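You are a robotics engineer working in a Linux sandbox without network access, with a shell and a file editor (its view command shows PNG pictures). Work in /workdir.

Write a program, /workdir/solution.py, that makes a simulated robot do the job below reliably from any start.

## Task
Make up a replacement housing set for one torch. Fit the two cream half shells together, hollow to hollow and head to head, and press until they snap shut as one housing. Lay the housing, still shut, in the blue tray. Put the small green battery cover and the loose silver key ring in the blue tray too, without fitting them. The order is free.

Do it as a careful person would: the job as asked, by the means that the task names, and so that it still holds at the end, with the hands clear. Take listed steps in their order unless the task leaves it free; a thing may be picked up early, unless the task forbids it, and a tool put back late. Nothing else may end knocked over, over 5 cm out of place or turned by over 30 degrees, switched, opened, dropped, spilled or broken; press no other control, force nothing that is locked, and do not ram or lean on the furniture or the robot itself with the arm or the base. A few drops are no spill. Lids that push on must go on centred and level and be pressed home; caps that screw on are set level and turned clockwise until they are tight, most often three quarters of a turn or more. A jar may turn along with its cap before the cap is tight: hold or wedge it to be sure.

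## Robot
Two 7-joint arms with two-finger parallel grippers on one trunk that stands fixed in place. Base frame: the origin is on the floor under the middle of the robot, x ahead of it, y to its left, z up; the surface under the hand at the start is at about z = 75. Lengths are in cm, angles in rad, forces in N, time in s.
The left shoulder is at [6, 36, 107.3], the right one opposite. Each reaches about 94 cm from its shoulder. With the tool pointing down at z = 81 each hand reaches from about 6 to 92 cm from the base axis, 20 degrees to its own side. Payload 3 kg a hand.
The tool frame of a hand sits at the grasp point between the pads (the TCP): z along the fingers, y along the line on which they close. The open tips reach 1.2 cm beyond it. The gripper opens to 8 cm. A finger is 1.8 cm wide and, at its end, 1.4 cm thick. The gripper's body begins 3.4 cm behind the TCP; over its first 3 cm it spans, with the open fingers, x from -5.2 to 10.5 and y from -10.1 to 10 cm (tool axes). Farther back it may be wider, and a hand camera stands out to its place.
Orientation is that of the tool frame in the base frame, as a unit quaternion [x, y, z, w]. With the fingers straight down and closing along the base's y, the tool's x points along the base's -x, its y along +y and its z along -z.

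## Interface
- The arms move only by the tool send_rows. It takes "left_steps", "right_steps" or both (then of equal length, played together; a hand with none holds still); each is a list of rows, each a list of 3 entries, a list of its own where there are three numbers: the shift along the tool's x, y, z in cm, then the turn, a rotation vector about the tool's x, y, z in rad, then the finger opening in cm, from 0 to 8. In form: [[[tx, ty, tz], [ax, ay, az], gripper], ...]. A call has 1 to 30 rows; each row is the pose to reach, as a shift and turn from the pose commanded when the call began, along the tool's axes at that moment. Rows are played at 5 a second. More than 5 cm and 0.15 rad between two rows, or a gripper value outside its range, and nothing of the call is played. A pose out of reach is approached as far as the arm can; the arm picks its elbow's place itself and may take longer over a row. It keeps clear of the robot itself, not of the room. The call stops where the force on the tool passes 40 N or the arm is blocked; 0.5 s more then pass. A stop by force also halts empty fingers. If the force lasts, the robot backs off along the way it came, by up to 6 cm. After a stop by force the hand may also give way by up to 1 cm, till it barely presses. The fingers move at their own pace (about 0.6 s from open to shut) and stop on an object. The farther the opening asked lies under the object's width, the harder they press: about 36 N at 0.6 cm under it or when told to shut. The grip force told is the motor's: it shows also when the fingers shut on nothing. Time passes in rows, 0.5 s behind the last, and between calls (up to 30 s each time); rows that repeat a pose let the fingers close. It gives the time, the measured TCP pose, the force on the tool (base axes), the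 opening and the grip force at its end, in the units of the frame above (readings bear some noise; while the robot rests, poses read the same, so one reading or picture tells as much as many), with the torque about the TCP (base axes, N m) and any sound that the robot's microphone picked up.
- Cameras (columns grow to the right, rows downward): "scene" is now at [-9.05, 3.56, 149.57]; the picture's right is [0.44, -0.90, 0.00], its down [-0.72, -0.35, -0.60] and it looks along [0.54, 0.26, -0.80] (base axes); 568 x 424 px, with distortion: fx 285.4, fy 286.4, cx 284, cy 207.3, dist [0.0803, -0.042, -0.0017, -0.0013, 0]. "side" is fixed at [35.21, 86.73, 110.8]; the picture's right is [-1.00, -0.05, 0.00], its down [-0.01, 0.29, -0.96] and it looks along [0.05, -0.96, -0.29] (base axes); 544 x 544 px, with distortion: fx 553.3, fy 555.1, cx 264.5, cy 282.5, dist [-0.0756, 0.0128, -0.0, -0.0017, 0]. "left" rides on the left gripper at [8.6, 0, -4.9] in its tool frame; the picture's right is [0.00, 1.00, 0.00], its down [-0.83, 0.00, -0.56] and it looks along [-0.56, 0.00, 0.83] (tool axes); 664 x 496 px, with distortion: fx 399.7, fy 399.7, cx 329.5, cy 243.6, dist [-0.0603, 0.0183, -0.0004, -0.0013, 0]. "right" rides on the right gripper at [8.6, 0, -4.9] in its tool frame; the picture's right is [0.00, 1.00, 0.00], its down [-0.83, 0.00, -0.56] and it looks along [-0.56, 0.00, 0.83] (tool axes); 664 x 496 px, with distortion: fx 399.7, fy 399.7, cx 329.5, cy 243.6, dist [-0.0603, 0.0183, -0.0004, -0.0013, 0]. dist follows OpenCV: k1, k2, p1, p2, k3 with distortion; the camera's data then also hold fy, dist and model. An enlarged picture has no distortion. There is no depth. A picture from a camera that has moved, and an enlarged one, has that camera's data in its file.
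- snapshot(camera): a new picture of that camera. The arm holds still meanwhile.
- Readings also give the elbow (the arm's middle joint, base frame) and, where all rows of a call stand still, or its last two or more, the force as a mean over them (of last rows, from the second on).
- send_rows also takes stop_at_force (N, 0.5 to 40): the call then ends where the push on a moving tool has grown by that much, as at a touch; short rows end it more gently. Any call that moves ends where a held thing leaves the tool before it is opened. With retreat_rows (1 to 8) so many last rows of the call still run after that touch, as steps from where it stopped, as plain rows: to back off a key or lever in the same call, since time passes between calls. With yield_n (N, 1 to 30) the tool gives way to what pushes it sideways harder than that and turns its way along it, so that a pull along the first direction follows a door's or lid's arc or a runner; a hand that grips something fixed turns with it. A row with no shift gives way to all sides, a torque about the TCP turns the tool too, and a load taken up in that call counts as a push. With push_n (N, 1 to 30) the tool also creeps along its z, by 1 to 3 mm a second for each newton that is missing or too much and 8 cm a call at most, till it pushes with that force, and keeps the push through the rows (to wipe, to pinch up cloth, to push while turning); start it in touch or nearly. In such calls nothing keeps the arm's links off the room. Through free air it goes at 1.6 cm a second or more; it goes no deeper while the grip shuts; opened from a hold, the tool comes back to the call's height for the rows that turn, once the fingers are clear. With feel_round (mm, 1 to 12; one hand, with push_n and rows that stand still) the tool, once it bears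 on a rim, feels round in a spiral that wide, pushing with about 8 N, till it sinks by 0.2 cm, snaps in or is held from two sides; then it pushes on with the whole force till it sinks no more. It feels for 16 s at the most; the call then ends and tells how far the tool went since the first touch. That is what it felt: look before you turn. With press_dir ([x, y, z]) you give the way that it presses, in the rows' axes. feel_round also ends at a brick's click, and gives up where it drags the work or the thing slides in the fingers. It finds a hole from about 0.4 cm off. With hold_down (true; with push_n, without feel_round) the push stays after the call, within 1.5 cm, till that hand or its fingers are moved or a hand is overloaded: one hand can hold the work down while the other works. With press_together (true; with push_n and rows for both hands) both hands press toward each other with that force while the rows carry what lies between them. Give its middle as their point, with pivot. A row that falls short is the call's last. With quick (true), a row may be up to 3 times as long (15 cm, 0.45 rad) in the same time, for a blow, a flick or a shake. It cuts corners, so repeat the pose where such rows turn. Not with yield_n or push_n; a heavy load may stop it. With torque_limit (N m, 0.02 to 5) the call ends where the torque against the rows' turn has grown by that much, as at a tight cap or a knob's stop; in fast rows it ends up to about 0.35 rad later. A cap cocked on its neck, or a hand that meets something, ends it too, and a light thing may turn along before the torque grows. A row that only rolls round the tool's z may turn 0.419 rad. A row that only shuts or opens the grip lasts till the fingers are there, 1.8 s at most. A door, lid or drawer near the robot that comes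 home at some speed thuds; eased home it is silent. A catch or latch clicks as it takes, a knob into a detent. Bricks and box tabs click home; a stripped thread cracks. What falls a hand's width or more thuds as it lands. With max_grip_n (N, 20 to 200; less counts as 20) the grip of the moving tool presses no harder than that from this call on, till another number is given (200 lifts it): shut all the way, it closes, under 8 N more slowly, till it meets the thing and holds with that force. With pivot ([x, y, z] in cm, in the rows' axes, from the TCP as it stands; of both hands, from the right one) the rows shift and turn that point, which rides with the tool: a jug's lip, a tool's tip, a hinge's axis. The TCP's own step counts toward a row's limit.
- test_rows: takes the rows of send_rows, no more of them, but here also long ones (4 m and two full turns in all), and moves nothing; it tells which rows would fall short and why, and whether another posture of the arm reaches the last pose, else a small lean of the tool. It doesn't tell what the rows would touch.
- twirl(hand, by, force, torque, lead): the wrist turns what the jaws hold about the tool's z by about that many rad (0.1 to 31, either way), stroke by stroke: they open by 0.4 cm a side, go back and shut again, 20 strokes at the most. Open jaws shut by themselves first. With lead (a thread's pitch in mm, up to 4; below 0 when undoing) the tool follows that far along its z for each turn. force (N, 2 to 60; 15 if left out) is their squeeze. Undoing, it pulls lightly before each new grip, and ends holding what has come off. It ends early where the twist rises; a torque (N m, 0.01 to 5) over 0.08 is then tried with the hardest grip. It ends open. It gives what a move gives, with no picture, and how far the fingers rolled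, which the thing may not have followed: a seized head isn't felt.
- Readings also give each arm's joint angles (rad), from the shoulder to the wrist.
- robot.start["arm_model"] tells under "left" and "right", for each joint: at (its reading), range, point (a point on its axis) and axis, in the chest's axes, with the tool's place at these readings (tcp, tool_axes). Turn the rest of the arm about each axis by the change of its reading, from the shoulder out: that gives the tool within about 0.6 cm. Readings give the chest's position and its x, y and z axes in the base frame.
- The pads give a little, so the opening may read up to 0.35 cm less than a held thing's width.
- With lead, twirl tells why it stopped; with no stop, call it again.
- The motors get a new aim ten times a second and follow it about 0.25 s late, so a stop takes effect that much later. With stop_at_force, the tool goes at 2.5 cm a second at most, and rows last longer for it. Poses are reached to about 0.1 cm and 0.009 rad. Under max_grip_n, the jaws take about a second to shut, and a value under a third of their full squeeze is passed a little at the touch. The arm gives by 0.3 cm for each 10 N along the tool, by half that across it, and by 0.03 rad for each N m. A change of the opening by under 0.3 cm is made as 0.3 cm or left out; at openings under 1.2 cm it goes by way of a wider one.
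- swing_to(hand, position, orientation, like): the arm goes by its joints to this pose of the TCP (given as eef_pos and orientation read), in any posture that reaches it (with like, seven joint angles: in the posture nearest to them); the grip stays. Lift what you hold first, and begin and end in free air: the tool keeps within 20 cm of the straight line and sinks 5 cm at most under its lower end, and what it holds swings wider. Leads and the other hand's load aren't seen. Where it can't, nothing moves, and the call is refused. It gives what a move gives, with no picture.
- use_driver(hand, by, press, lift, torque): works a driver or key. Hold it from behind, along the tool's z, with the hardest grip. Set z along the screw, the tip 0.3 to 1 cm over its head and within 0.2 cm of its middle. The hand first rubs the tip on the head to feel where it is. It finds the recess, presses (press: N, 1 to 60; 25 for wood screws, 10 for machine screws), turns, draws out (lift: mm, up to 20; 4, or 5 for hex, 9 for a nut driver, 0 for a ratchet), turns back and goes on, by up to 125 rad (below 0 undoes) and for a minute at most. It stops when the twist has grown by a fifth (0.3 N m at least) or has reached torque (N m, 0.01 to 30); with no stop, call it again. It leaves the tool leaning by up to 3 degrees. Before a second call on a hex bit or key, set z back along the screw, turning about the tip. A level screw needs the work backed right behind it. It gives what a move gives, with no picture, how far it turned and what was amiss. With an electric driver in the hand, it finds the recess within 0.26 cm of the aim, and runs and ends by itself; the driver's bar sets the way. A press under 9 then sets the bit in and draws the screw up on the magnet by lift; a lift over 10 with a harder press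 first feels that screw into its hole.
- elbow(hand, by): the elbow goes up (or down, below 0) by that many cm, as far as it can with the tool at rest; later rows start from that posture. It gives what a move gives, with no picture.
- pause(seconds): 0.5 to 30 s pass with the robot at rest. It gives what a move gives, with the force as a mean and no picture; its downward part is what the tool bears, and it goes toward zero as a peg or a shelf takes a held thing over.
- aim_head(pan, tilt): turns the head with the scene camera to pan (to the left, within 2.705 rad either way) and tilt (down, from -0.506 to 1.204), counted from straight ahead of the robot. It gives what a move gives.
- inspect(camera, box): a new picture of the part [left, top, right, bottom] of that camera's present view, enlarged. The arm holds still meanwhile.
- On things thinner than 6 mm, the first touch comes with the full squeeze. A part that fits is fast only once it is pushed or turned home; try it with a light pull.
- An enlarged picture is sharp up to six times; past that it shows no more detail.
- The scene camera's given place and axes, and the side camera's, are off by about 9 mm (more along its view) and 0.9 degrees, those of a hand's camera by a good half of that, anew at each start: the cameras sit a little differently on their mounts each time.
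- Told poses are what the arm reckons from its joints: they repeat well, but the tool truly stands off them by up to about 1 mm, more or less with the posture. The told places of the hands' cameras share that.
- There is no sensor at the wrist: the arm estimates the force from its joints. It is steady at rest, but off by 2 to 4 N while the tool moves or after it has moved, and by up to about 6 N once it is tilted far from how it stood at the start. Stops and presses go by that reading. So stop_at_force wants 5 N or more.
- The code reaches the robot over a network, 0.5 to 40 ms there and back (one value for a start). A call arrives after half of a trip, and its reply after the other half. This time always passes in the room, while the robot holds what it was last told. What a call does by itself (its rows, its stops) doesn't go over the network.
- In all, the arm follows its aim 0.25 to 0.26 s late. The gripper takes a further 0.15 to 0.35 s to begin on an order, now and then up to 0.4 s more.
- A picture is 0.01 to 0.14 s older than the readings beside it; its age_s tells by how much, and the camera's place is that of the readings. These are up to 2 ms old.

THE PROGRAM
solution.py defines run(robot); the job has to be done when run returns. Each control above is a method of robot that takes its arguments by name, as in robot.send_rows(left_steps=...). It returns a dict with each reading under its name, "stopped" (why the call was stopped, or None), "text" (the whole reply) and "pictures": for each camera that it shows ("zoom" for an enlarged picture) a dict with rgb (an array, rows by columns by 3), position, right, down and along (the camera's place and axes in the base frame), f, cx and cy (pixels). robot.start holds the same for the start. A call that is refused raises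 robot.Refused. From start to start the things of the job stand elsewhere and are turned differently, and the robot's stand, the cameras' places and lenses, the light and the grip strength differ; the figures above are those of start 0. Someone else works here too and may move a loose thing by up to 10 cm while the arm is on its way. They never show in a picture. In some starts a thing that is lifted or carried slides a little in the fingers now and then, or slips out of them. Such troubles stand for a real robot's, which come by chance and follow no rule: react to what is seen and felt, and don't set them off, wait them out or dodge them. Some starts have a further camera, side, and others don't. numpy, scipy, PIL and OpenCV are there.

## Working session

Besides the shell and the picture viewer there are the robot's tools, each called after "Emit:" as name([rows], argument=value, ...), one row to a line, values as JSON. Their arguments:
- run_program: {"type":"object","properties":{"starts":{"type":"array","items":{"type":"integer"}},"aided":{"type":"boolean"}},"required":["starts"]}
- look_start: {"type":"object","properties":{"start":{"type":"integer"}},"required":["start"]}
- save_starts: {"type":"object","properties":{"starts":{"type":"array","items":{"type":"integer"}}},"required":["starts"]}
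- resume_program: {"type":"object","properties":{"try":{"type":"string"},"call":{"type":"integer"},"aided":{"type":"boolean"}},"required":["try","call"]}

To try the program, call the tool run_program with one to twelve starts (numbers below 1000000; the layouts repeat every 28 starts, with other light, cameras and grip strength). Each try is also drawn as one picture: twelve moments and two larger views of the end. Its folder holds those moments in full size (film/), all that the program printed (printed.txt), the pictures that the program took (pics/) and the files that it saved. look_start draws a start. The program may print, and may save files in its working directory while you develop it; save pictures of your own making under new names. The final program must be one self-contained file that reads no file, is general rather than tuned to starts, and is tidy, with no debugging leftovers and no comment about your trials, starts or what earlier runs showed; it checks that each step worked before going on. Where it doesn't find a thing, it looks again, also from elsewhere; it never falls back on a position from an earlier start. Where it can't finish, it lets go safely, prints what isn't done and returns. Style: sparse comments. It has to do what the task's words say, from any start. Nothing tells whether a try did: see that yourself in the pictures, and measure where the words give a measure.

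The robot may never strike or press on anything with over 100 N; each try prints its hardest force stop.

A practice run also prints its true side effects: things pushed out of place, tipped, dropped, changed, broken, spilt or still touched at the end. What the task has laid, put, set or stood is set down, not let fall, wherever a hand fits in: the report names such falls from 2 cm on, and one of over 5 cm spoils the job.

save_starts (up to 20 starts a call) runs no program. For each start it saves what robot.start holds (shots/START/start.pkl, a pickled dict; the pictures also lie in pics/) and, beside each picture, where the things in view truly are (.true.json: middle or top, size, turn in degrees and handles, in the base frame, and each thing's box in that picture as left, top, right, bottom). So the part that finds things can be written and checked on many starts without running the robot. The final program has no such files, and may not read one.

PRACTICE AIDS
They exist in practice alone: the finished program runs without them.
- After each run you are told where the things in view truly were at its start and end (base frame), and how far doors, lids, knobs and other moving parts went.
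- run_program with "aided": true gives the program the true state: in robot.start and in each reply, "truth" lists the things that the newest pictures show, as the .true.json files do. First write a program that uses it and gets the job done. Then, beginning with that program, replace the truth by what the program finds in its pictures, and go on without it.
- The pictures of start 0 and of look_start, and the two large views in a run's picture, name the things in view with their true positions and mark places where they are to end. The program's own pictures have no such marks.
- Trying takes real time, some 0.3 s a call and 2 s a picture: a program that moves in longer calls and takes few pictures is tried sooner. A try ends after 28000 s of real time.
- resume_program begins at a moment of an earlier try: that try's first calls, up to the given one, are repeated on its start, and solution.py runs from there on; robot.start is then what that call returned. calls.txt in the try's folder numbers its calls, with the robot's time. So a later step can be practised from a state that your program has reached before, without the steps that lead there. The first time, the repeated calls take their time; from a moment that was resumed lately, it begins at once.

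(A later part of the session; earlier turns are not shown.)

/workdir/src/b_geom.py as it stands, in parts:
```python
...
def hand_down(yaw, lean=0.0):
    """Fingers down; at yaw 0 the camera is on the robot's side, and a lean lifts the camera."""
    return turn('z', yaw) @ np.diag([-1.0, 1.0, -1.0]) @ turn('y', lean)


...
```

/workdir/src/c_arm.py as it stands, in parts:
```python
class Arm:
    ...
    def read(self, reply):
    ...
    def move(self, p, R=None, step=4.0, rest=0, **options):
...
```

```bash
cd /workdir; cat src/e_job.py
```

```text
class Trouble(Exception):
    pass


# Where the camera looks, from how far, and the hand's yaw and lean.
SURVEY = [((44, -25), 33, 0.0, 0.6), ((60, -26), 30, 1.3, 0.45), ((58, -5), 30, 0.5, 0.15),
          ((46, 19), 38, 0.15, 0.3), ((42, -2), 30, 2.4, 0.6), ((46, -16), 18, 3.1, 0.1),
          ((46, -14), 17, 1.0, 0.0)]
FURTHER = [((34, -30), 36, 2.4, 0.6), ((54, -42), 36, 2.6, 0.6), ((70, -16), 34, 2.9, 0.5), ((60, 2), 32, 3.2, 0.6),
           ((46, 22), 40, 3.4, 0.7), ((34, 10), 36, 1.6, 0.5), ((50, -14), 40, -0.8, 0.6)]
# Grips: turn of the closing line from the thing's y, opening, range of widths, height of the finger tips,
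# and the thing's half size along the tool's x and y.
Grip = collections.namedtuple('Grip', 'turn opening widths tips half')
GRIPS = {'upper': Grip(np.pi / 2, 7.4, (5.9, 6.5), 0.1, (1.8, 3.3)),
         'housing': Grip(np.pi / 2, 7.8, (5.9, 6.6), 0.7, (2.2, 3.3)),
         'cover': Grip(0.0, 2.8, (0.8, 1.5), 0.0, (1.9, 0.7)),
         'ring': Grip(0.0, 3.9, (2.0, 2.8), 0.0, (2.5, 1.4))}
SHELL_MIDDLE = np.array([-0.03, -0.12, 0.0])
CARRY_GRIP = 20
WANTED = ('housing', 'cover', 'ring')


class Job:
    def __init__(self, robot):
        self.robot, self.arm = robot, Arm(robot, 'right')
        self.bench = 75.0
        self.press = np.zeros((0, 3))
        self.places = {}
        self.leads = collections.defaultdict(list)
        self.shut = False
        self.load = None  # name of the thing in the hand, and how far it hangs below the TCP

    def clearance(self, p, R):
        """Room between the hand and the bench press, seen from above."""
        if not len(self.press):
            return 99.0
        points = Pose(hand_down(heading(R[:, 1]) - np.pi / 2), p - 6 * R[:, 2]).local(self.press)
        wrist = flat_distance(self.press, p - 16 * R[:, 2]) - 7
        return min(box_distance(points, (2.2, 10.3)).min(), box_distance(points, (8, 2), (2.7, 0)).min(), wrist.min())

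    def comfort(self, p, R):
        """The least of the margins, in cm, that a pose leaves the arm."""
        reach = 78.5 - flat_distance(p, SHOULDER['right'])
        return min(self.clearance(p, R), 10 * (2.7 - abs(self.arm.twist(p, R))), reach)

    def effort(self, p, R):
        return abs(self.arm.twist(p, R) - self.arm.twist(self.arm.p, self.arm.R)) + abs(self.arm.twist(p, R))

    def best(self, poses):
        return max(poses, key=lambda q: min(self.comfort(q.t, q.R), 3) - 0.05 * self.effort(q.t, q.R))

    def go(self, p, R=None, **options):
        if not self.arm.move(p, R, **options):
            raise Trouble(self.arm.stopped or 'a pose is out of reach')

    def travel(self, p, R, step=4.0, rest=0):
        """Goes round the press where the straight way would pass too near it."""
        path = self.arm.path(p, R, 2.0)
        room = [self.clearance(*q) for q in path]
        k = int(np.argmin(room))
        if room[k] < min(2.5, room[0] - 0.5, room[-1] - 0.5):
            q, Q = path[k]
            away = along(heading(q - self.press[flat_distance(self.press, q).argmin()]))
            self.go(q + (5 - room[k]) * away, Q, step=step)
        self.go(p, R, step=step, rest=rest)

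    def in_tray(self, name):
        tray, thing = self.places.get('tray'), self.places.get(name)
        return bool(tray and thing) and box_distance(tray.local(thing.t), TRAY_INSIDE) < 0

    def candidates(self, view, kind):
        if kind == 'tray':
            return find_trays(view, self.bench)
        if kind == 'cover':
            return find_covers(view, self.bench)
        if kind == 'ring':
            return find_rings(view, self.bench, self.candidates(view, 'shell'))
        return [pose for pose in find_shells(view, self.bench)
                if not len(self.press) or flat_distance(self.press, pose.t).min() > 4.5]

    def take_in(self, views):
        """Lists for each kind of thing the places where the views show one, best first."""
        for kind in ('shell', 'cover', 'ring', 'tray'):
            found = sorted((pose for view in views for pose in self.candidates(view, kind)), key=lambda p: -p.score)
            barred, self.leads[kind] = [pose for pose in found if pose.score < 0], []
            for pose in found:
                if all(flat_distance(pose.t, other.t) > 2.0 for other in self.leads[kind] + barred):
                    self.leads[kind].append(pose)
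        if self.leads['tray']:
            self.places['tray'] = self.leads['tray'][0]

    def overlook(self, stations):
        views = []
        for spot, distance, yaw, lean in stations:
            p, R = self.arm.aim(at_height(spot, self.bench), distance, yaw, lean)
            if self.clearance(p, R) > 1:
                self.arm.move(p, R, rest=3)
                views.append(self.arm.look())
        return views

    def prepare(self):
        left = Arm(self.robot, 'left')
        left.move(left.p + [-12, 0, 0])
        left.move([24, 52, 108])
        views = self.overlook(SURVEY)
        self.arm.mount, self.bench, count = calibrate(views, self.bench)
        log('cal', self.arm.mount, round(self.bench, 3), count)
        self.press = np.vstack([find_press(view, self.bench) for view in views])
        self.take_in(views)

    def search(self, further):
        if self.arm.p[2] < self.bench + 12:
            self.go(at_height(self.arm.p, self.bench + 14))
        self.take_in(self.overlook(FURTHER if further else SURVEY[:5]))

    def hover(self, target, yaws, distance=21):
        poses = [self.arm.aim(at_height(target, self.bench), distance, yaw, 0.3) for yaw in yaws]
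        goal = self.best([Pose(R, p) for p, R in poses])
        if self.arm.p[2] < self.bench + 8:
            self.go(at_height(self.arm.p, self.bench + 9), step=2.5)
        self.travel(goal.t, goal.R, rest=3)
        return self.arm.look()

    def examine(self, kind, lead, wanted):
        """Looks at a place from close by, and notes what lies there or near it."""
        for _ in range(3):
            yaw = heading(lead.R[:, 0]) + (np.pi / 2 if kind == 'shell' else 0)
            view = self.hover(lead.t, [yaw, yaw + np.pi])
            found = sorted(self.candidates(view, kind), key=lambda pose: flat_distance(pose.t, lead.t))
            for pose in (pose for pose in found if pose.score > 0):
                name = 'housing' if kind == 'shell' else kind
                if kind == 'shell' and not self.shut:
                    name, pose = fit_shell(self.arm.zoom(pose.t, 4.5), pose, self.bench)
                    log('fit', name, pose.t, eul(pose.R), round(pose.score, 2))
                    if pose.score < 0.7:
                        continue
                self.places[name] = pose
                if name == wanted:
                    break
            else:
                return False
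            if flat_distance(pose.t, lead.t) < 5:
                return True
            lead = pose
        return False

    def locate(self, name):
        kind = name if name in ('cover', 'ring') else 'shell'
        last = self.places.pop(name, None)
        if last and self.examine(kind, last, name):
            return self.places[name]
        for round_ in range(4):
            if last or round_:
                self.search(further=round_ % 2)
            for lead in self.leads[kind][:4]:
                if self.examine(kind, lead, name):
                    return self.places[name]
        raise Trouble(f'the {name} is not to be found')

    def grip_poses(self, name, thing):
        grip, yaw = GRIPS[name], heading(thing.R[:, 0])
        middle = thing.place(SHELL_MIDDLE) if name == 'upper' else thing.t
        return [Pose(hand_down(yaw + grip.turn + a), at_height(middle, self.bench + TIP)) for a in (0, np.pi)]

    def refind(self, name, thing):
        """The last look before a grasp, with the fingers already above the thing."""
        if name == 'upper':
            pose = fit_pose(self.arm.zoom(thing.t + 0.5 * UP, 3.6), UPPER, thing, [1, 1, 0.02, 0.002, 0.002, 0.3])
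            found = [pose] if pose.score > 0.7 else []
        elif name == 'housing':
            found = find_shells(self.arm.look(), self.bench)
        elif name == 'cover':
            found = find_covers(self.arm.zoom(thing.t, 3.5), self.bench, centre=thing.t, half=4)
        else:
            found = find_rings(self.arm.zoom(thing.t, 3.5), self.bench, [], centre=thing.t, half=3.5)
        found = [pose for pose in found if flat_distance(pose.t, thing.t) < 1.5]
        if not found:
            raise Trouble(f'the {name} has moved')
        return thing if name == 'housing' else Pose(found[0].R if name == 'upper' else thing.R, found[0].t)

    def pick(self, name, thing, side=None):
        arm, grip = self.arm, GRIPS[name]
        poses = self.grip_poses(name, thing)
        side = poses.index(self.best(poses)) if side is None else side
        goal = poses[side]
        arm.opening = grip.opening
        self.travel(goal.t + 7 * UP, goal.R)
        self.go(goal.t + 3.2 * UP, goal.R, step=2.0, rest=3)
        thing = self.refind(name, thing)
        log('pick', name, thing.t, eul(thing.R), spy(self, name))
        goal = self.grip_poses(name, thing)[side]
        floor = TRAY_FLOOR if self.in_tray(name) else 0
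        above = goal.t + (floor + max(grip.tips, 0.5)) * UP
        self.go(above, goal.R, step=0.5, stop_at_force=8)
        arm.settle(above, goal.R, within=0.05)
        if grip.tips < 0.5:
            arm.shift(-1.0 * UP, step=0.07, stop_at_force=5)
            log(' touch', arm.p - goal.t, arm.force)
            if abs(arm.p[2] - goal.t[2] - floor) > 0.25:
                raise Trouble(f'the fingers did not reach the bench beside the {name}')
            if grip.tips:
                arm.shift(grip.tips * UP, rest=1)
        arm.jaws(0, 7, max_grip_n=CARRY_GRIP)
        log(' grip', arm.p - goal.t, arm.force, arm.gap)
        self.load = name, arm.p[2] - self.bench - floor
        held = arm.pose.inverse() @ thing
        self.check_load()
        arm.shift(1.5 * UP, step=0.3, rest=1)
        self.check_load()
        return held

    def check_load(self):
        name = self.load[0]
        low, high = GRIPS[name].widths
        if not low < self.arm.gap < high:
            raise Trouble(f'the {name} is not held')

    def see_in_hand(self, held):
        arm = self.arm
        shell = arm.pose @ held
        view = arm.zoom(shell.t + 0.5 * UP, 3.3)
        view.clear[:] = 1
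        fit = fit_pose(view, UPPER, shell, [0.1, 0.3, 0.2, 0.1, 0.05, 0.05],
                       hidden=lambda points: abs(arm.pose.local(points)[:, 1]) > arm.gap / 2 - 0.1)
        d = shell.inverse() @ fit
        log('  in hand', arm.gap, d.t, eul(d.R), round(fit.score, 2))
        if fit.score < 0.6:
            raise Trouble('the upper half has shifted in the fingers')
        return arm.pose.inverse() @ fit

    def approach_lower(self, held):
        """Carries the upper half to just beyond the lower one, where the camera sees both."""
        arm = self.arm
        for _ in range(3):
            lower = self.places['lower']
            goal = self.mating_pose(lower, held)
            spot = at_height(goal.t - 4.5 * goal.R[:, 0], self.bench + TIP + 2.6)
            line = self.places['tray'].local(np.linspace(arm.p, spot, 30))
            rise = 2.0 if box_distance(line, TRAY_OUTSIDE).min() < 7 else 0.0
            self.go(at_height(arm.p, max(arm.p[2], spot[2] + rise)), step=0.6)
            self.travel(spot + rise * UP, goal.R, step=2.5, rest=3)
            self.check_load()
            name, fit = fit_shell(arm.zoom(lower.t, 3.8), lower, self.bench)
            log('lower', name, fit.t, eul(fit.R), round(fit.score, 2), spy(self, 'lower'))
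            if name == 'lower' and fit.score > 0.75:
                self.places['lower'] = fit
                return fit
            self.locate('lower')
        raise Trouble('the lower half does not stay in place')

    def mating_pose(self, lower, held):
        roll = Rot.from_matrix(lower.R).as_euler('ZYX')[2] - CUP_RESTS[0][0]
        if abs(roll) > 0.15:
            lower = Pose(lower.R @ turn('x', -roll), lower.t + 1.15 * roll * lower.R[:, 1])
        return lower @ held.inverse()

    def close_housing(self):
        arm = self.arm
        lower = self.places.get('lower') or self.locate('lower')
        upper = self.locate('upper')
        ends = [self.grip_poses('upper', shell) for shell in (upper, lower)]
        side = max((0, 1), key=lambda k: min(self.comfort(poses[k].t, poses[k].R) for poses in ends))
        held = self.pick('upper', upper, side)
        for attempt in range(3):
            lower = self.approach_lower(held)
            held = self.see_in_hand(held)
            goal = self.mating_pose(lower, held)
            self.go(at_height(goal.t, max(arm.p[2] - 1, goal.t[2] + 1.2)), goal.R, step=2.0)
            self.go(goal.t + 0.5 * UP, goal.R, step=0.4, stop_at_force=8)
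            arm.settle(goal.t + 0.5 * UP, goal.R)
            arm.shift(-0.8 * UP, step=0.06, stop_at_force=5)
            say(self, 'touch', goal)
            arm.heard = ''
            if arm.stopped and abs(arm.p[2] - goal.t[2] - 0.1) < 0.25:
                for force in (10, 16, 20, 24, 27, 30):
                    arm.stay(8, push_n=force, max_grip_n=CARRY_GRIP if force < 15 else 200)
                    say(self, force, goal)
                    if 'snap' in arm.heard or arm.stopped:
                        break
                for _ in range(5):
                    if 'snap' in arm.heard or arm.stopped:
                        break
                    arm.shift(-0.2 * UP, step=0.04, rest=2)
                    say(self, 'more', goal)
            self.shut = 'snap' in arm.heard
            if self.shut:
                self.load = 'housing', goal.t[2] - self.bench
                self.places['housing'] = self.places.pop('lower')
            self.go(at_height(arm.p, goal.t[2] + 1.3), step=0.3, max_grip_n=CARRY_GRIP)
            self.check_load()
            if self.shut:
                return
        raise Trouble('the halves did not snap shut')

    def spot_in_tray(self, name):
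        """The pose that leaves most room to the walls, the press and what lies in the tray."""
        tray, grip = self.places['tray'], GRIPS[name]
        span = GRIPS[name].widths[1] / 2 + 0.3
        corners = np.vstack([box_outline(grip.half, 0, 2), box_outline((1.2, span + 2.6), 0, 8)])
        others = [self.places[other].place(box_outline(GRIPS[other].half[::-1 if other == 'housing' else 1], 0, 8))
                  for other in WANTED if other != name and self.in_tray(other)]
        options = []
        for x, y, k in itertools.product(np.arange(-4, 4.1), np.arange(-6, 6.1), range(4)):
            pose = Pose(hand_down(heading(tray.R[:, 0]) + k * np.pi / 2), tray.place([x, y, 0]))
            room = [-box_distance(tray.local(pose.place(corners)), TRAY_INSIDE).max()]
            for points in others:
                local = pose.local(points)
                room += [box_distance(local, grip.half).min(), box_distance(local, (0.9, span + 1.4)).min()]
            aside = abs(x) if name == 'housing' else min(room)
            merit = 4 * min(min(room), 1.0) + min(self.comfort(pose.t, pose.R), 2.0)
            options.append((merit + 0.2 * aside - 0.05 * self.effort(pose.t, pose.R), pose))
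        return max(options, key=lambda option: option[0])[1]

    def lay(self, name):
        arm = self.arm
        hang = self.load[1]
        height = self.bench + hang + TRAY_HEIGHT + 0.6
        confirmed = None
        for attempt in range(4):
            goal = self.spot_in_tray(name)
            self.go(at_height(arm.p, height), step=0.8)
            self.travel(at_height(goal.t, height), goal.R, step=3.0, rest=3)
            self.check_load()
            tray = self.places['tray']
            contents = [self.places[other] for other in WANTED if other != name and self.in_tray(other)]
            log('tray', tray.t, tray.local(goal.t), round(self.clearance(goal.t, goal.R), 1), spy(self, 'tray'))
            if tray is confirmed or tray_stands(arm.look(), tray, contents):
                break
            log('TRAY MOVED')
            self.search(further=attempt % 2)
            if self.leads['tray'] and flat_distance(self.places['tray'].t, tray.t) < 0.5:
                confirmed = self.places['tray']
        else:
            raise Trouble('the tray is not to be found')
        self.places[name] = Pose(turn('z', heading(goal.R[:, 0]) + GRIPS[name].turn), goal.t)
        self.set_down(self.bench + TRAY_FLOOR)

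    def set_down(self, floor):
        arm = self.arm
        name, hang = self.load
        arm.move(at_height(arm.p, floor + hang + 0.5), step=0.5, stop_at_force=8)
        if not arm.stopped:
            arm.shift(-1.0 * UP, step=0.1, stop_at_force=5)
        log(' down', round(arm.p[2] - floor - hang, 2), arm.force, arm.gap)
        arm.jaws(min(arm.gap + 0.7, 8), 5)
        self.load = None
        arm.move(arm.p + 5 * UP, step=1.0)

    def let_go(self):
        arm = self.arm
        if self.load and arm.gap > 0.3:
            self.places[self.load[0]] = Pose(np.eye(3), arm.p)
            self.set_down(self.bench)
        self.load = None
        arm.opening = 8 if arm.p[2] > self.bench + 6 else min(arm.gap + 0.7, 8)
        arm.move(at_height(arm.p, max(arm.p[2], self.bench + 10)), step=2.0)
        arm.jaws(8, 3)

    def check_tray(self):
        tray = self.places['tray']
        self.arm.opening = 8
        view = self.hover(tray.t, np.arange(8) * np.pi / 4, 28)
        for name, kind in (('housing', 'shell'), ('cover', 'cover'), ('ring', 'ring')):
            found = [pose for pose in self.candidates(view, kind) if box_distance(tray.local(pose.t), TRAY_INSIDE) < 0]
            log('check', name, [(p.t.round(1), round(p.score, 2)) for p in found])

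    def work(self):
        self.prepare()
        if not self.leads['tray']:
            self.search(further=True)
        log({k: [(p.t[:2].round(1).tolist(), round(float(p.score), 2)) for p in v] for k, v in self.leads.items()})
        for name in WANTED:
            for _ in range(4):
                try:
                    if name == 'housing' and not self.shut:
                        self.close_housing()
                    else:
                        thing = self.locate(name)
                        if self.in_tray(name):
                            break
                        self.pick(name, thing)
                    self.lay(name)
                    break
                except Trouble as trouble:
                    print('Trying again:', trouble); log('TROUBLE', trouble, self.robot.n)
                    self.let_go()
        self.check_tray()


def run(robot):
    Job(wrap_robot(robot)).work()
```

```bash
cd /workdir; cat dev/hooks.py dev/mk.sh dev/base.py dev/t4.py dev/runs.py dev/lay.py
```

```text
import pickle, time
np.set_printoptions(suppress=True, precision=3, linewidth=200)
def truth(r, name):
    for t in r.get('truth', []):
        if t['name'] == name and 'centre' in t: return t
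class Spy:
    def __init__(s, robot): s.r = robot; s.start = robot.start; s.Refused = robot.Refused; s.truth = {}; s.n = -1; s.note(robot.start)
    def note(s, r):
        s.n += 1
        for t in r.get('truth', []):
            if 'centre' in t: s.truth[t['name']] = t
        return r
    def __getattr__(s, n):
        return lambda **k: s.note(getattr(s.r, n)(**k))
def eul(R): return Rot.from_matrix(R).as_euler('ZYX', degrees=True).round(1)
NAMES = {'upper': 'mating upper half', 'lower': 'lower shell', 'housing': 'lower shell', 'cover': 'battery cover', 'ring': 'key ring', 'tray': 'blue parts tray'}
def wrap_robot(r): return Spy(r)
def log(*a):
    with open('log.txt', 'a') as f: print(*a, file=f)
def spy(job, n):
    t = job.robot.truth.get(NAMES[n]); return t and (t['centre'], t['yaw'], t['tilt'])
def say(job, tag, goal):
    a = job.arm
    log('  ', tag, (a.p - goal.t).round(2), a.force, a.gap, a.heard, (a.stopped or '')[30:70])
cd /workdir; cat src/[a-e]_*.py dev/hooks.py "$@" > solution.py; python3 -m py_compile solution.py
import glob, json, sys, pickle, time
exec(''.join(open(f).read() for f in sorted(glob.glob('/workdir/src/[a-d]_*.py'))))
np.set_printoptions(suppress=True, precision=2, linewidth=200)
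def load_pic(f):
    j = json.load(open(f[:-4] + '.json')); j['rgb'] = cv2.imread(f)[:, :, ::-1].copy(); return j
def load_truth(f):
    j = json.load(open(f[:-4] + '.true.json')); j = j if isinstance(j, list) else j.get('things', j.get('truth'))
    return [t for t in j if 'centre' in t]
exec(open('dev/base.py').read())
def hand_of(v):
    R = v.told_axes @ np.array([[0,1,0], np.cross(CAM_ALONG,[0,1,0]), CAM_ALONG])
    return Pose(R, v.told - R @ CAM_AT)
def mk(f, mount=np.zeros(6), gap=8, loaded=False):
    v = View(load_pic(f), mount); v.hide_hand(hand_of(v), gap, loaded); return v
if __name__ == '__main__':
  sys.path.insert(0,'dev'); import lay
  tt=np.zeros(4)
  for s in range(0,28,2):
    T = lay.load(s); out=[]
    def near(p,names):
        d=[(flat_distance(p.t,T[n]['centre']),n) for n in names if n in T]; d=min(d)
        return (f"{d[1][:3]}~{d[0]:.1f}/{np.degrees(wrap(heading(p.R[:,0])-np.radians(T[d[1]]['yaw']))):.0f}" if d[0]<2 else 'X')
    for cam in ('right','left'):
        v = mk(glob.glob(f'shots/{s}/pics/*_{cam}.png')[0])
        t0=time.time(); out+=[f"S:{near(p,['lower shell','mating upper half'])} {p.score:.2f} y{p.yellow:.2f}" for p in find_shells(v,75)]
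        t1=time.time(); out+=[f"C:{near(p,['battery cover'])} {p.score:.2f}" for p in find_covers(v,75)]
        t2=time.time(); out+=[f"R:{near(p,['key ring'])} {p.score:.2f} d{p.d:.1f}" for p in find_rings(v,75)]
        t3=time.time(); out+=[f"T:{near(p,['blue parts tray'])} {p.score:.2f} {p.fit:.2f}" for p in find_trays(v,75)]
        tt+=np.diff([t0,t1,t2,t3,time.time()])
    print(s,' | '.join(out))
  print(tt/28)
exec(open('dev/t4.py').read().split("if __name__")[0])
import re
def cal_of(run):
    for f in ('log.txt','printed.txt'):
        try: t=open(f'runs/{run}/{f}').read()
        except: continue
        m=re.search(r'cal \[(.*?)\] (\S+)',t)
        if m: return np.array(m[1].split(),float),float(m[2])
def survey_of(run,n=7):
    m,b=cal_of(run); return [mk(f,m) for f in sorted(glob.glob(f'runs/{run}/pics/*_right.png'))[1:1+n]],b
RUNS=['013_start0','016_start4']+[f'017_start{s}' for s in (1,3,5,9,10,27)]
import json,glob,numpy as np
np.set_printoptions(suppress=True,precision=1,linewidth=200)
def load(s):
    d={}
    for f in glob.glob(f'shots/{s}/pics/*.true.json'):
        j=json.load(open(f)); j=j if isinstance(j,list) else j.get('things',j.get('truth'))
        for t in j:
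            if 'centre' in t: d.setdefault(t['name'],t)
    return d
def rect(p,t):
    a=np.radians(t['yaw']); q=(np.array(p[:2])-t['centre'][:2])@np.array([[np.cos(a),-np.sin(a)],[np.sin(a),np.cos(a)]])
    return np.linalg.norm(np.maximum(abs(q)-np.array(t['size'][:2])/2,0))
if __name__=='__main__':
  print(load(0)['blue parts tray'])
  for s in range(9,28):
    d=load(s)
    r=np.array(d['press ram']['centre'][:2]) if 'press ram' in d else np.array(d['press lever']['centre'][:2])+[5.1,-4.2] if 'press lever' in d else np.array(d['mating upper half']['centre'][:2])+[21.2,25]
    col=r-[8,0]
    g=lambda n:np.array(d[n]['centre'][:2]) if n in d else np.array([np.nan]*2)
    T=d['blue parts tray']
    print(s,r,'tray',g('blue parts tray')-r,T['yaw'],'low',g('lower shell')-r,'cov',g('battery cover')-r,'ring',g('key ring')-r,'| col',np.array([np.linalg.norm(g(n)-col) for n in('blue parts tray','lower shell','battery cover','key ring')]),'tray',np.array([rect(p,T) for p in(r-[21.2,25],g('lower shell'),g('battery cover'),g('key ring'))]))
```

```bash
cd /workdir; ls runs runs/017_start9 | head -60; cat runs/017_start9/log.txt | cut -c1-220; sed -n 1,200p runs/017_start9/calls.txt | cut -c1-160 | tail -90
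```

```text
runs:
003_start0
004_start0
005_start0
006_start0
006_start24
006_start3
006_start6
006_start7
006_start8
007_start8
008_start7
008_start8
009_start7
009_start8
010_start24
010_start6
010_start7
010_start8
011_start24
011_start6
011_start8
012_start0
013_start0
013_start4
014_start4
015_start0
016_start4
017_start1
017_start10
017_start27
017_start3
017_start5
017_start9

runs/017_start9:
calls.txt
film
film.png
log.txt
pics
printed.txt
solution.py
cal [-0.301 -0.013 -1.022 -0.002  0.009  0.   ] 75.029 816
{'shell': [([54.8, 8.5], 0.87), ([52.1, -3.3], 0.5)], 'cover': [([59.5, -4.9], 0.97)], 'ring': [([67.0, -12.2], 1.0)], 'tray': [([40.4, 28.6], 0.87)]}
fit lower [54.609  8.583 76.241] [-1.9 -2.6 -2.5] 0.87
fit lower [54.598  8.542 76.243] [-1.9 -2.6 -2.5] 0.85
fit upper [52.731 -2.904 75.028] [90.1  0.  -0. ] 1.0
fit upper [52.782 -2.886 75.023] [90.2 -0.   0. ] 0.99
pick upper [52.721 -2.901 75.025] [90.2  0.  -0. ] ([52.8, -3.0, 75.7], 90.0, 0)
 touch [ 0.029  0.03  -0.019] [-0.4 -1.   0.8]
 grip [0.049 0.02  0.081] [-0.1 -1.6 -0.2] 6.24
TROUBLE stopped in row 9 (right hand): the held thing left the tool; the commanded pose is now the measured one 41
 down 0.99 [0.1 0.4 2.7] 1.44
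fit lower [56.275  7.377 76.234] [-1.6 -2.6 -2.8] 0.41
fit upper [54.013  3.113 75.043] [46.8  0.   0. ] 0.72
TROUBLE the upper has moved 53
fit upper [53.915  3.102 75.03 ] [47.8 -0.   0. ] 0.7
fit lower [56.246  7.444 76.232] [-4.  -2.8 -2.9] 0.43
fit lower [56.267  7.426 76.236] [-2.1 -2.6 -2.7] 0.39
fit upper [53.899  3.075 75.029] [47.9 -0.   0. ] 0.69
fit lower [56.229  7.415 76.232] [-3.9 -2.8 -2.8] 0.44
TROUBLE a pose is out of reach 107
TROUBLE a pose is out of reach 112
TROUBLE a pose is out of reach 117
TROUBLE a pose is out of reach 122
TROUBLE a pose is out of reach 127
TROUBLE a pose is out of reach 132
pick ring [ 67.004 -12.147  75.029] [77.3  0.   0. ] ([67.1, -12.3, 75.1], 108.0, 0)
 touch [-0.014 -0.033  0.041] [-1.3 -1.1  1.9]
 grip [-0.014 -0.023  0.031] [-1.3 -0.9  1.3] 2.4
TROUBLE stopped in row 4 (right hand): the held thing left the tool; the commanded pose is now the measured one 145
 down 0.0 [-0.4 -0.8  1.5] 0.0
pick ring [63.73  -9.038 75.029] [65.6  0.   0. ] ([63.8, -9.2, 75.1], 77.0, 179)
 touch [ 0.03  -0.022  0.031] [-0.3 -0.6  1.3]
 grip [-0.05  -0.042  0.051] [-0.9 -0.3  0.2] 2.4
TROUBLE a pose is out of reach 164
 down 0.87 [ 0.1 -0.7  2.6] 2.37
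TROUBLE a pose is out of reach 173
pick ring [ 71.1   -56.492  75.029] [80.2  0.   0. ] ([52.1, 9.2, 75.1], 101.0, 179)
 touch [ 0.16  -0.008  0.701] [-0.6 -0.6  2.9]
TROUBLE the fingers did not reach the bench beside the ring 188
104 138.1 s snapshot
105 143.9 s send_rows
106 144.6 s send_rows
107 145.3 s send_rows
108 146.1 s send_rows
109 147.2 s send_rows
110 147.9 s send_rows
111 148.6 s send_rows
112 149.3 s send_rows
113 150.1 s send_rows
114 151.2 s send_rows
115 151.9 s send_rows
116 152.6 s send_rows
117 153.3 s send_rows
118 154.1 s send_rows
119 155.2 s send_rows
120 155.9 s send_rows
121 156.7 s send_rows
122 157.4 s send_rows
123 158.1 s send_rows
124 159.2 s send_rows
125 159.9 s send_rows
126 160.7 s send_rows
127 161.4 s send_rows
128 162.1 s send_rows
129 163.2 s send_rows
130 164.0 s send_rows
131 164.7 s send_rows
132 165.4 s send_rows
133 166.1 s send_rows
134 167.2 s send_rows
135 171.2 s send_rows
136 171.2 s snapshot
137 173.0 s send_rows
138 174.5 s send_rows
139 174.6 s inspect
140 176.3 s send_rows
141 179.2 s send_rows
142 182.0 s send_rows
143 183.9 s send_rows
144 185.3 s send_rows
145 186.7 s send_rows
146 189.0 s send_rows
147 191.0 s send_rows
148 192.9 s send_rows
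149 194.6 s send_rows
150 195.6 s send_rows
151 196.7 s send_rows
152 200.4 s send_rows
153 200.4 s snapshot
154 203.3 s send_rows
155 204.8 s send_rows
156 204.8 s inspect
157 206.6 s send_rows
158 209.3 s send_rows
159 212.0 s send_rows
160 213.9 s send_rows
161 215.4 s send_rows
162 217.6 s send_rows
163 218.3 s send_rows
164 219.0 s send_rows
165 221.3 s send_rows
166 222.3 s send_rows
167 224.0 s send_rows
168 225.7 s send_rows
169 227.1 s send_rows
170 228.2 s send_rows
171 229.2 s send_rows
172 229.9 s send_rows
173 230.6 s send_rows
174 231.3 s send_rows
175 232.4 s send_rows
176 235.0 s send_rows
177 235.0 s snapshot
178 238.7 s send_rows
179 238.7 s snapshot
180 240.1 s send_rows
181 241.6 s send_rows
182 241.7 s inspect
183 243.4 s send_rows
184 244.3 s send_rows
185 245.2 s send_rows
186 246.2 s send_rows
187 247.1 s send_rows
188 248.8 s send_rows
189 250.3 s send_rows
190 251.8 s send_rows
191 256.0 s send_rows
192 256.7 s send_rows
193 257.4 s send_rows
```

View /workdir/start0/pics/000_scene.png

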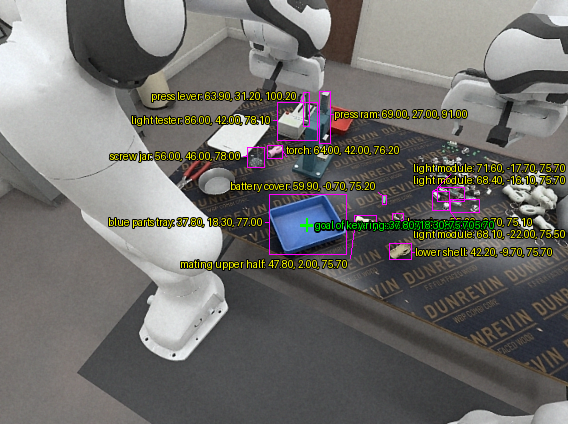

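```bash
cd /workdir; cat > dev/e10.py <<'EOF'

def run(robot):
    print(robot.start['text'][:1500])
    print(robot.start['arm_model']['right'])
    r = robot.send_rows(right_steps=[[[0,0,0],[0,0,0],0]])
    print(r['text'][:300])
EOF
sh dev/mk.sh dev/e10.py
```

```text
(no output)
```

Emit:
resume_program(try="017_start9", call=163)

```text
start 9: the program ran to its end; ended at 219 s after 1 calls; force stops 0; side effects: key ring is still touched; picture: runs/018_start9/film.png
truly, at the start (base frame, cm): lower shell middle [54.8, 8.6, 75.7], turned -2.0 degrees; blue parts tray top [40.5, 28.4, 75.3], turned -102.0 degrees; battery cover middle [59.8, -5.0, 75.2], turned -128.0 degrees; blue parts tray middle [40.5, 28.4, 77.0], turned -102.0 degrees; key ring middle [67.1, -12.3, 75.1], turned 108.0 degrees; press lever middle [68.9, 26.2, 100.2], turned to -0.0 degrees (shut 0.0, open 100.0); light module middle [73.4, -21.1, 75.7], turned -131.0 degrees; light module middle [76.6, -22.7, 75.7], turned -106.0 degrees; light module middle [73.1, -27.0, 75.5], turned -96.0 degrees; light module middle [77.3, -25.5, 75.7], turned 59.0 degrees; light module middle [81.3, -23.7, 75.7], turned -144.0 degrees; light module middle [83.0, -21.3, 75.8], turned -68.0 degrees; light module middle [77.0, -30.9, 75.5], turned -80.0 degrees; light module middle [81.5, -27.5, 75.7], turned -95.0 degrees; light module middle [84.8, -15.3, 75.5], turned 100.0 degrees; light module middle [85.0, -21.4, 75.7], turned -45.0 degrees
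truly, at the end (base frame, cm): lower shell middle [56.5, 7.5, 75.7], turned 0.0 degrees; blue parts tray top [40.5, 28.4, 75.3], turned -102.0 degrees; battery cover middle [59.1, -5.1, 75.2], turned -116.0 degrees; blue parts tray middle [40.5, 28.4, 77.0], turned -102.0 degrees; key ring middle [52.2, 9.1, 79.8], turned 92.0 degrees; mating upper half middle [54.1, 3.0, 76.0], turned 46.0 degrees; press ram middle [74.0, 22.0, 91.0], slid to -0.0 (shut 0.0, open 5.2); press lever middle [68.9, 26.2, 100.2], turned to -0.0 degrees (shut 0.0, open 100.0); torch middle [69.0, 37.0, 76.2], turned 159.0 degrees; screw jar middle [61.0, 41.0, 78.0], turned 90.0 degrees; light module middle [73.4, -21.1, 75.7], turned -131.0 degrees; steel parts dish middle [45.0, 47.0, 76.7], turned 90.0 degrees; pliers middle [44.9, 58.8, 75.8], turned 180.0 degrees; light module middle [76.6, -22.7, 75.7], turned -106.0 degrees; light module middle [84.8, -15.3, 75.5], turned 100.0 degrees; light module middle [73.1, -27.0, 75.5], turned -96.0 degrees
truly, parts that move: press lever turns from 0 (shut) to 100 (open) degrees: -0 at the start, -0 to -0 on the way, -0 at the end; press ram slides from 0 (shut) to 52 (open) mm: -0 at the start, -0 to -0 on the way, -0 at the end; torch button slides from 0 (shut) to 1 (open) mm: -0 at the start, -0 to -0 on the way, -0 at the end
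time: 218.3
left_eef_pos: [23.95, 52.03, 108.1]
left_orientation: [0.001, 1.0, 0.0, 0.0]
left_force: [-0.9, -3.0, 2.2]
left_ft_torque: [0.34, 0.01, 0.2]
left_finger_gap: 8.0
left_grasp_force: 0.1
left_joint angles: [-0.262, -1.159, -0.38, 2.864, -0.351, 1.419, -0.368]
left_elbow: [-19.79, 32.19, 126.99]
right_eef_pos: [52.17, 9.17, 80.99]
right_orientation: [-0.587, 0.81, 0.003, 0.005]
right_force: [-0.5, -0.9, 0.3]
right_ft_torque: [0.07, -0.12, -0.11]
right_finger_gap: 2.37
right_grasp_force: 17.6
right_joint angles: [2.855, -1.721, -1.585, 1.737, -1.726, 1.571, 0.195]
right_elbow: [38.3, -36.89, 102.49]
right hand out of reach, approached as far as the arm can: row 1 (row 1: joint 1, 2 at its end (1 is at the shoulder); short by 2.8 cm and 0.017 rad)
right joints allow a turn about the tool's z of: [1.745, -3.84]
chest position: [-0.01, 0.0, 107.32]
chest axes: [[1.0, 0.0, 0.0], [0.0, 1.0, 0.0], [0.0, 0.0, 1.0]]
head pan, tilt: [0.192, 1.068]
{'at': [0.22148, 0.34121, 0.08517, 1.74271, -0.03264, 1.05924, 0.31678], 'range': [[-2.86234, 2.86234], [-1.72788, 1.72788], [-2.86234, 2.86234], [0.10472, 3.03687], [-2.86234, 2.86234], [-0.57596, 3.12414], [-3.64774, 2.07694]], 'point': [[6.0, -36.0, 0.0], [6.0, -36.0, 0.0], [16.32, -33.68, 29.78], [23.72, -31.29, 27.03], [59.44, -19.82, 15.41], [59.44, -19.82, 15.41], [67.8, -17.07, 4.71]], 'axis': [[0.0, 0.0, 1.0], [-0.2197, 0.9756, 0.0], [0.3265, 0.0735, 0.9423], [-0.2971, 0.9544, 0.0285], [0.8282, 0.2725, -0.4897], [-0.3125, 0.9499, 0.0], [-0.0002, -0.0001, -1.0]], 'slides': [False, False, False, False, False, False, False], 'tcp': [67.8, -17.07, -5.29], 'tool_axes': [[-1.0, -0.0011, 0.0002], [-0.0011, 1.0, -0.0001], [-0.0002, -0.0001, -1.0]]}
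time: 219.0
left_eef_pos: [23.95, 52.03, 108.1]
left_orientation: [0.001, 1.0, 0.0, 0.0]
left_force: [-0.8, -3.0, 2.1]
left_mean force: [-0.8, -3.02, 2.19]
left_ft_torque: [0.35, 0.02, 0.21]
left_finger_gap: 8.0
left_grasp_force: 0.0
left_joint angles: [-0.262, -1.159, -0.38, 2.864, -0.351, 1.419, -
```

```bash
cd /workdir; ls runs | tail -3; ls src dev; tail -8 solution.py; ls runs/017_start9/pics | head -80 | tr '\n' ' '; cat runs/017_start9/pics/$(ls runs/017_start9/pics | grep json | sed -n 8p) | head -c 900
```

```text
017_start5
017_start9
018_start9
dev:
base.py
build.py
e1.py
e10.py
e2.py
e3.py
e4.py
e5.py
e6.py
e7.py
e9.py
hooks.py
lay.py
lib.py
m.png
m2.png
m3.png
mk.sh
mont.py
r.npy
runs.py
sheet.py
shell.py
t1.py
t2.py
t3.py
t4.py
t5.py
t6.py
t7.py
vis.py

src:
a_model.py
b_geom.py
c_arm.py
d_find.py
e_job.py
    a = job.arm
    log('  ', tag, (a.p - goal.t).round(2), a.force, a.gap, a.heard, (a.stopped or '')[30:70])

def run(robot):
    print(robot.start['text'][:1500])
    print(robot.start['arm_model']['right'])
    r = robot.send_rows(right_steps=[[[0,0,0],[0,0,0],0]])
    print(r['text'][:300])
000_left.json 000_left.png 000_right.json 000_right.png 000_scene.json 000_scene.png 000_side.json 000_side.png 005_right.json 005_right.png 007_right.json 007_right.png 010_right.json 010_right.png 012_right.json 012_right.png 015_right.json 015_right.png 017_right.json 017_right.png 020_right.json 020_right.png 023_right.json 023_right.png 024_zoom.json 024_zoom.png 026_right.json 026_right.png 027_zoom.json 027_zoom.png 028_zoom.json 028_zoom.png 031_right.json 031_right.png 032_zoom.json 032_zoom.png 037_zoom.json 037_zoom.png 060_right.json 060_right.png 061_zoom.json 061_zoom.png 062_zoom.json 062_zoom.png 065_zoom.json 065_zoom.png 070_right.json 070_right.png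 071_zoom.json 071_zoom.png 072_zoom.json 072_zoom.png 075_right.json 075_right.png 077_right.json 077_right.png 080_right.json 080_right.png 082_right.json 082_right.png 085_right.json 085_right.png 088_right.json 088_right.png 089_zoom.json 089_zoom.png 091_right.json 091_right.png 092_zoom.json 092_zoom.png 093_zoom.json 093_zoom.png 096_right.json 096_right.png 098_right.json 098_right.png 100_right.json 100_right.png 103_right.json 103_right.png {"position": [34.89, 17.39, 111.24], "right": [-0.1464, 0.9892, 0.0013], "down": [0.9453, 0.1394, 0.2948], "along": [0.2915, 0.0444, -0.9556], "f": 399.7, "cx": 329.5, "cy": 243.6, "fy": 399.7, "dist": [-0.0603, 0.0183, -0.0004, -0.0013, 0], "model": "radial", "age_s": 0.043}
```

View /workdir/runs/017_start27/film.png

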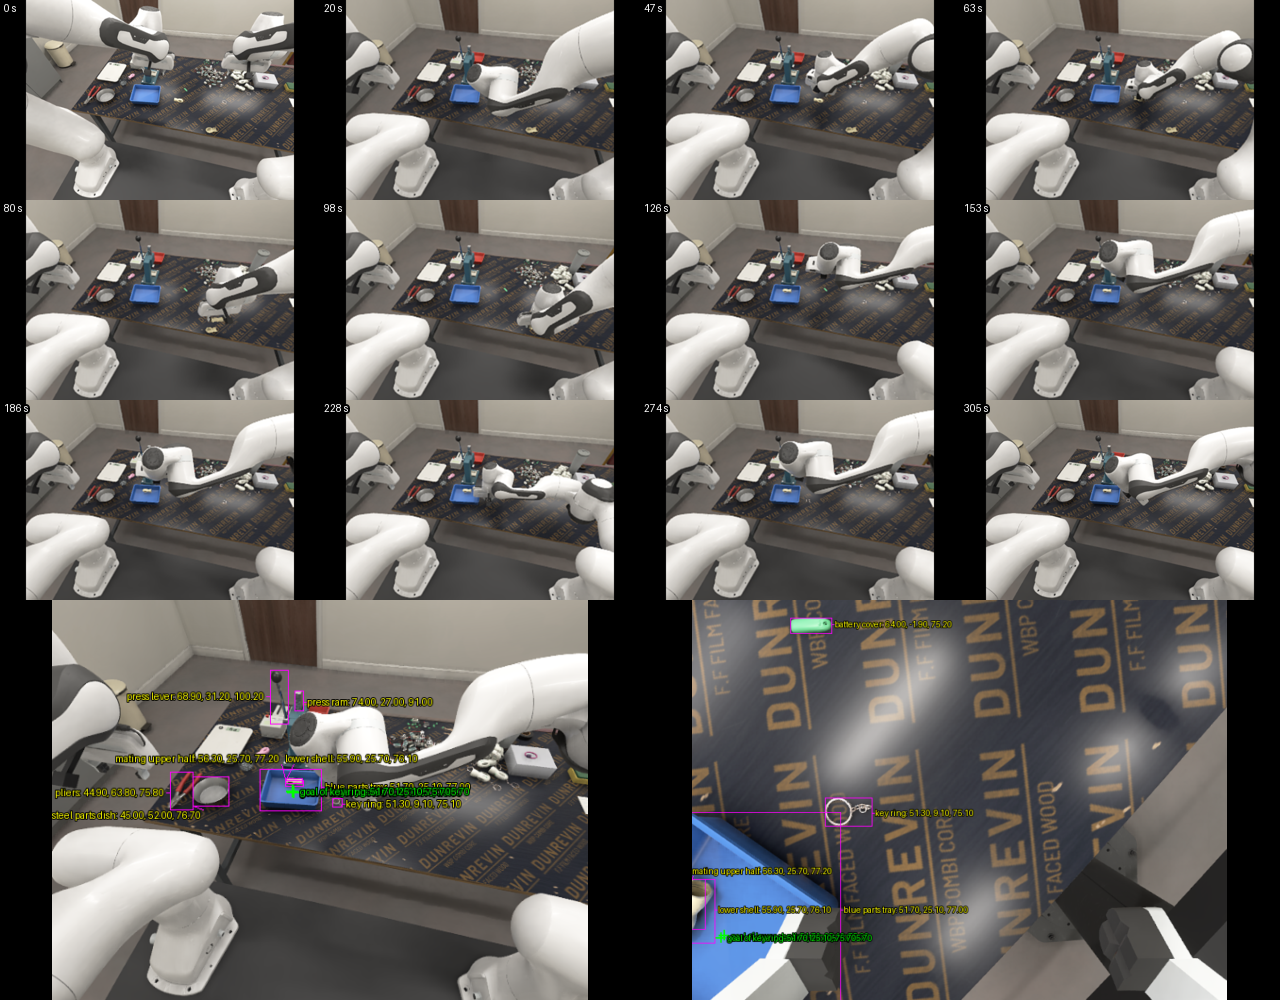

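```bash
cd /workdir; cat > dev/e10.py <<'EOF'

def run(robot):
    def show(tag, r):
        print(tag, r['time'], np.array(r['right_eef_pos']), np.array(r['right_joint angles']), np.array(r['right_elbow']), [l[:150] for l in r['text'].splitlines() if not l.startswith(('left','right_','chest','head','time','right joints'))])
    r = robot.elbow(hand='right', by=40); show('elbow', r)
    r = robot.elbow(hand='right', by=40); show('elbow', r)
    arm = Arm(robot, 'right'); arm.read(r); arm.opening = 0
    def go(tag, p, R):
        ok = arm.move(p, R); show(tag, robot.pause(seconds=0.5))
    go('up', [52, 0, 95], arm.R)
    for p, yaw in (([45, 26, 84], 1.0), ([60, -10, 84], 1.0), ([50, 28, 86], 1.0), ([60, -10, 84], 1.0), ([53, 28, 88], 1.0), ([60, -10, 84], 1.0), ([60, -10, 84], 3.7), ([60, -10, 84], -1.4), ([35, -36, 84], -1.9), ([35, -36, 84], 3.4), ([60, -10, 84], 1.0)):
        go(str((p, yaw)), p, hand_down(yaw))
    r = robot.elbow(hand='right', by=40); show('elbow', r)
EOF
sh dev/mk.sh dev/e10.py
```

```text
(no output)
```

Emit:
resume_program(try="017_start9", call=163)

```text
start 9: the program ran to its end; ended at 280 s after 37 calls; force stops 0; side effects: key ring was dropped, not set down; key ring was let fall 8 cm into its place; picture: runs/019_start9/film.png
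truly, at the start (base frame, cm): lower shell middle [54.8, 8.6, 75.7], turned -2.0 degrees; blue parts tray top [40.5, 28.4, 75.3], turned -102.0 degrees; battery cover middle [59.8, -5.0, 75.2], turned -128.0 degrees; blue parts tray middle [40.5, 28.4, 77.0], turned -102.0 degrees; key ring middle [67.1, -12.3, 75.1], turned 108.0 degrees; press lever middle [68.9, 26.2, 100.2], turned to -0.0 degrees (shut 0.0, open 100.0); light module middle [73.4, -21.1, 75.7], turned -131.0 degrees; light module middle [76.6, -22.7, 75.7], turned -106.0 degrees; light module middle [73.1, -27.0, 75.5], turned -96.0 degrees; light module middle [77.3, -25.5, 75.7], turned 59.0 degrees; light module middle [81.3, -23.7, 75.7], turned -144.0 degrees; light module middle [83.0, -21.3, 75.8], turned -68.0 degrees; light module middle [77.0, -30.9, 75.5], turned -80.0 degrees; light module middle [81.5, -27.5, 75.7], turned -95.0 degrees; light module middle [84.8, -15.3, 75.5], turned 100.0 degrees; light module middle [85.0, -21.4, 75.7], turned -45.0 degrees
truly, at the end (base frame, cm): lower shell middle [55.7, 7.9, 75.7], turned -3.0 degrees; blue parts tray top [40.5, 28.4, 75.3], turned -102.0 degrees; battery cover middle [59.1, -5.1, 75.2], turned -116.0 degrees; blue parts tray middle [40.5, 28.4, 77.0], turned -102.0 degrees; key ring middle [54.9, 8.5, 75.9], turned 129.0 degrees; mating upper half middle [55.0, 1.0, 75.7], turned 1.0 degrees; light module middle [73.4, -21.1, 75.7], turned -131.0 degrees; light module middle [76.6, -22.7, 75.7], turned -106.0 degrees; light module middle [73.1, -27.0, 75.5], turned -96.0 degrees; light module middle [77.3, -25.5, 75.7], turned 59.0 degrees; light module middle [83.0, -21.3, 75.8], turned -68.0 degrees; light module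 middle [81.3, -23.7, 75.7], turned -144.0 degrees; light module middle [84.8, -15.3, 75.5], turned 100.0 degrees; light module middle [77.0, -30.9, 75.5], turned -80.0 degrees; light module middle [86.0, -18.5, 75.7], turned -11.0 degrees; light module middle [85.0, -21.4, 75.7], turned -45.0 degrees
truly, parts that move: press lever turns from 0 (shut) to 100 (open) degrees: -0 at the start, -0 to -0 on the way, -0 at the end; press ram slides from 0 (shut) to 52 (open) mm: -0 at the start, -0 to -0 on the way, -0 at the end
elbow 219.1 [52.17  9.17 80.98] [ 2.855 -1.705 -1.597  1.737 -1.712  1.559  0.197] [ 38.3  -36.91 102.9 ] ['right hand out of reach, approached as far as the arm can: row 1']
elbow 219.9 [52.17  9.17 80.98] [ 2.855 -1.705 -1.597  1.737 -1.712  1.559  0.197] [ 38.3  -36.91 102.9 ] ['right hand out of reach, approached as far as the arm can: row 1']
up 222.5 [51.98  0.03 95.04] [ 2.581 -1.393 -1.484  1.967 -1.377  1.573  0.161] [ 36.62 -45.51 113.62] []
([45, 26, 84], 1.0) 226.3 [49.45  9.77 90.86] [ 2.855 -1.407 -1.588  1.799 -1.419  1.515  0.351] [ 38.29 -36.91 112.3 ] []
([60, -10, 84], 1.0) 229.0 [59.98 -9.98 84.01] [ 2.424 -1.468 -1.684  1.923 -1.511  1.431  0.195] [ 35.1  -50.59 109.61] []
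([50, 28, 86], 1.0) 231.8 [55.52  6.99 85.09] [ 2.834 -1.511 -1.648  1.695 -1.522  1.489  0.386] [ 38.6  -37.68 108.59] []
([60, -10, 84], 1.0) 234.3 [ 59.94 -10.04  84.09] [ 2.426 -1.436 -1.7    1.927 -1.491  1.407  0.197] [ 35.11 -50.5  110.51] []
([53, 28, 88], 1.0) 238.4 [56.8   7.35 85.91] [ 2.857 -1.6   -1.562  1.639 -1.602  1.585  0.358] [ 38.59 -36.9  106.39] []
([60, -10, 84], 1.0) 241.0 [ 60.08 -10.    83.96] [ 2.428 -1.429 -1.707  1.923 -1.485  1.395  0.192] [ 35.09 -50.42 110.61] []
([60, -10, 84], 3.7) 246.8 [ 60.08 -10.01  83.95] [ 2.429 -1.419 -1.712  1.923 -1.478  1.386 -2.508] [ 35.1  -50.28 110.89] []
([60, -10, 84], -1.4) 257.6 [ 60.05 -10.24  84.23] [ 2.845 -0.661 -2.379  1.998 -0.658  0.745  2.08 ] [ 30.69 -37.59 128.6 ] []
([35, -36, 84], -1.9) 261.7 [ 35.01 -35.97  83.98] [ 2.379  0.244 -2.157  3.025  0.696  0.325  1.44 ] [  8.4  -28.8  139.11] []
([35, -36, 84], 3.4) 274.2 [ 35.21 -35.94  84.01] [ 2.487  0.213 -2.307  3.03   0.529  0.305 -3.663] [  8.71 -30.41 139.39] []
([60, -10, 84], 1.0) 279.4 [ 60.06 -10.06  84.02] [ 2.714 -0.773 -2.22   1.977 -0.846  0.831 -0.024] [ 32.1  -40.61 126.39] []
elbow 280.4 [ 60.05 -10.04  84.02] [ 2.826 -0.684 -2.353  1.993 -0.703  0.759 -0.105] [ 31.11 -38.   128.11] ['right hand out of reach, approached as far as the arm can: row 1']
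```

```bash
cd /workdir; python3 - <<'EOF'
s=open('dev/hooks.py').read()
s=s.replace("""        s.n += 1
""","""        s.n += 1
        if 'right_eef_pos' in r:
            with open('trace.txt', 'a') as f: print(s.n, r['time'], np.array(r['right_eef_pos']).round(1), np.array(r['right_joint angles']).round(2), r['right_finger_gap'], np.array(r['right_force']), *[l[:110] for l in r['text'].splitlines() if not l.startswith(('left','right_','chest','head ','time','right joints'))], file=f)
""")
open('dev/hooks.py','w').write(s)
EOF
sh dev/mk.sh
```

```text
(no output)
```

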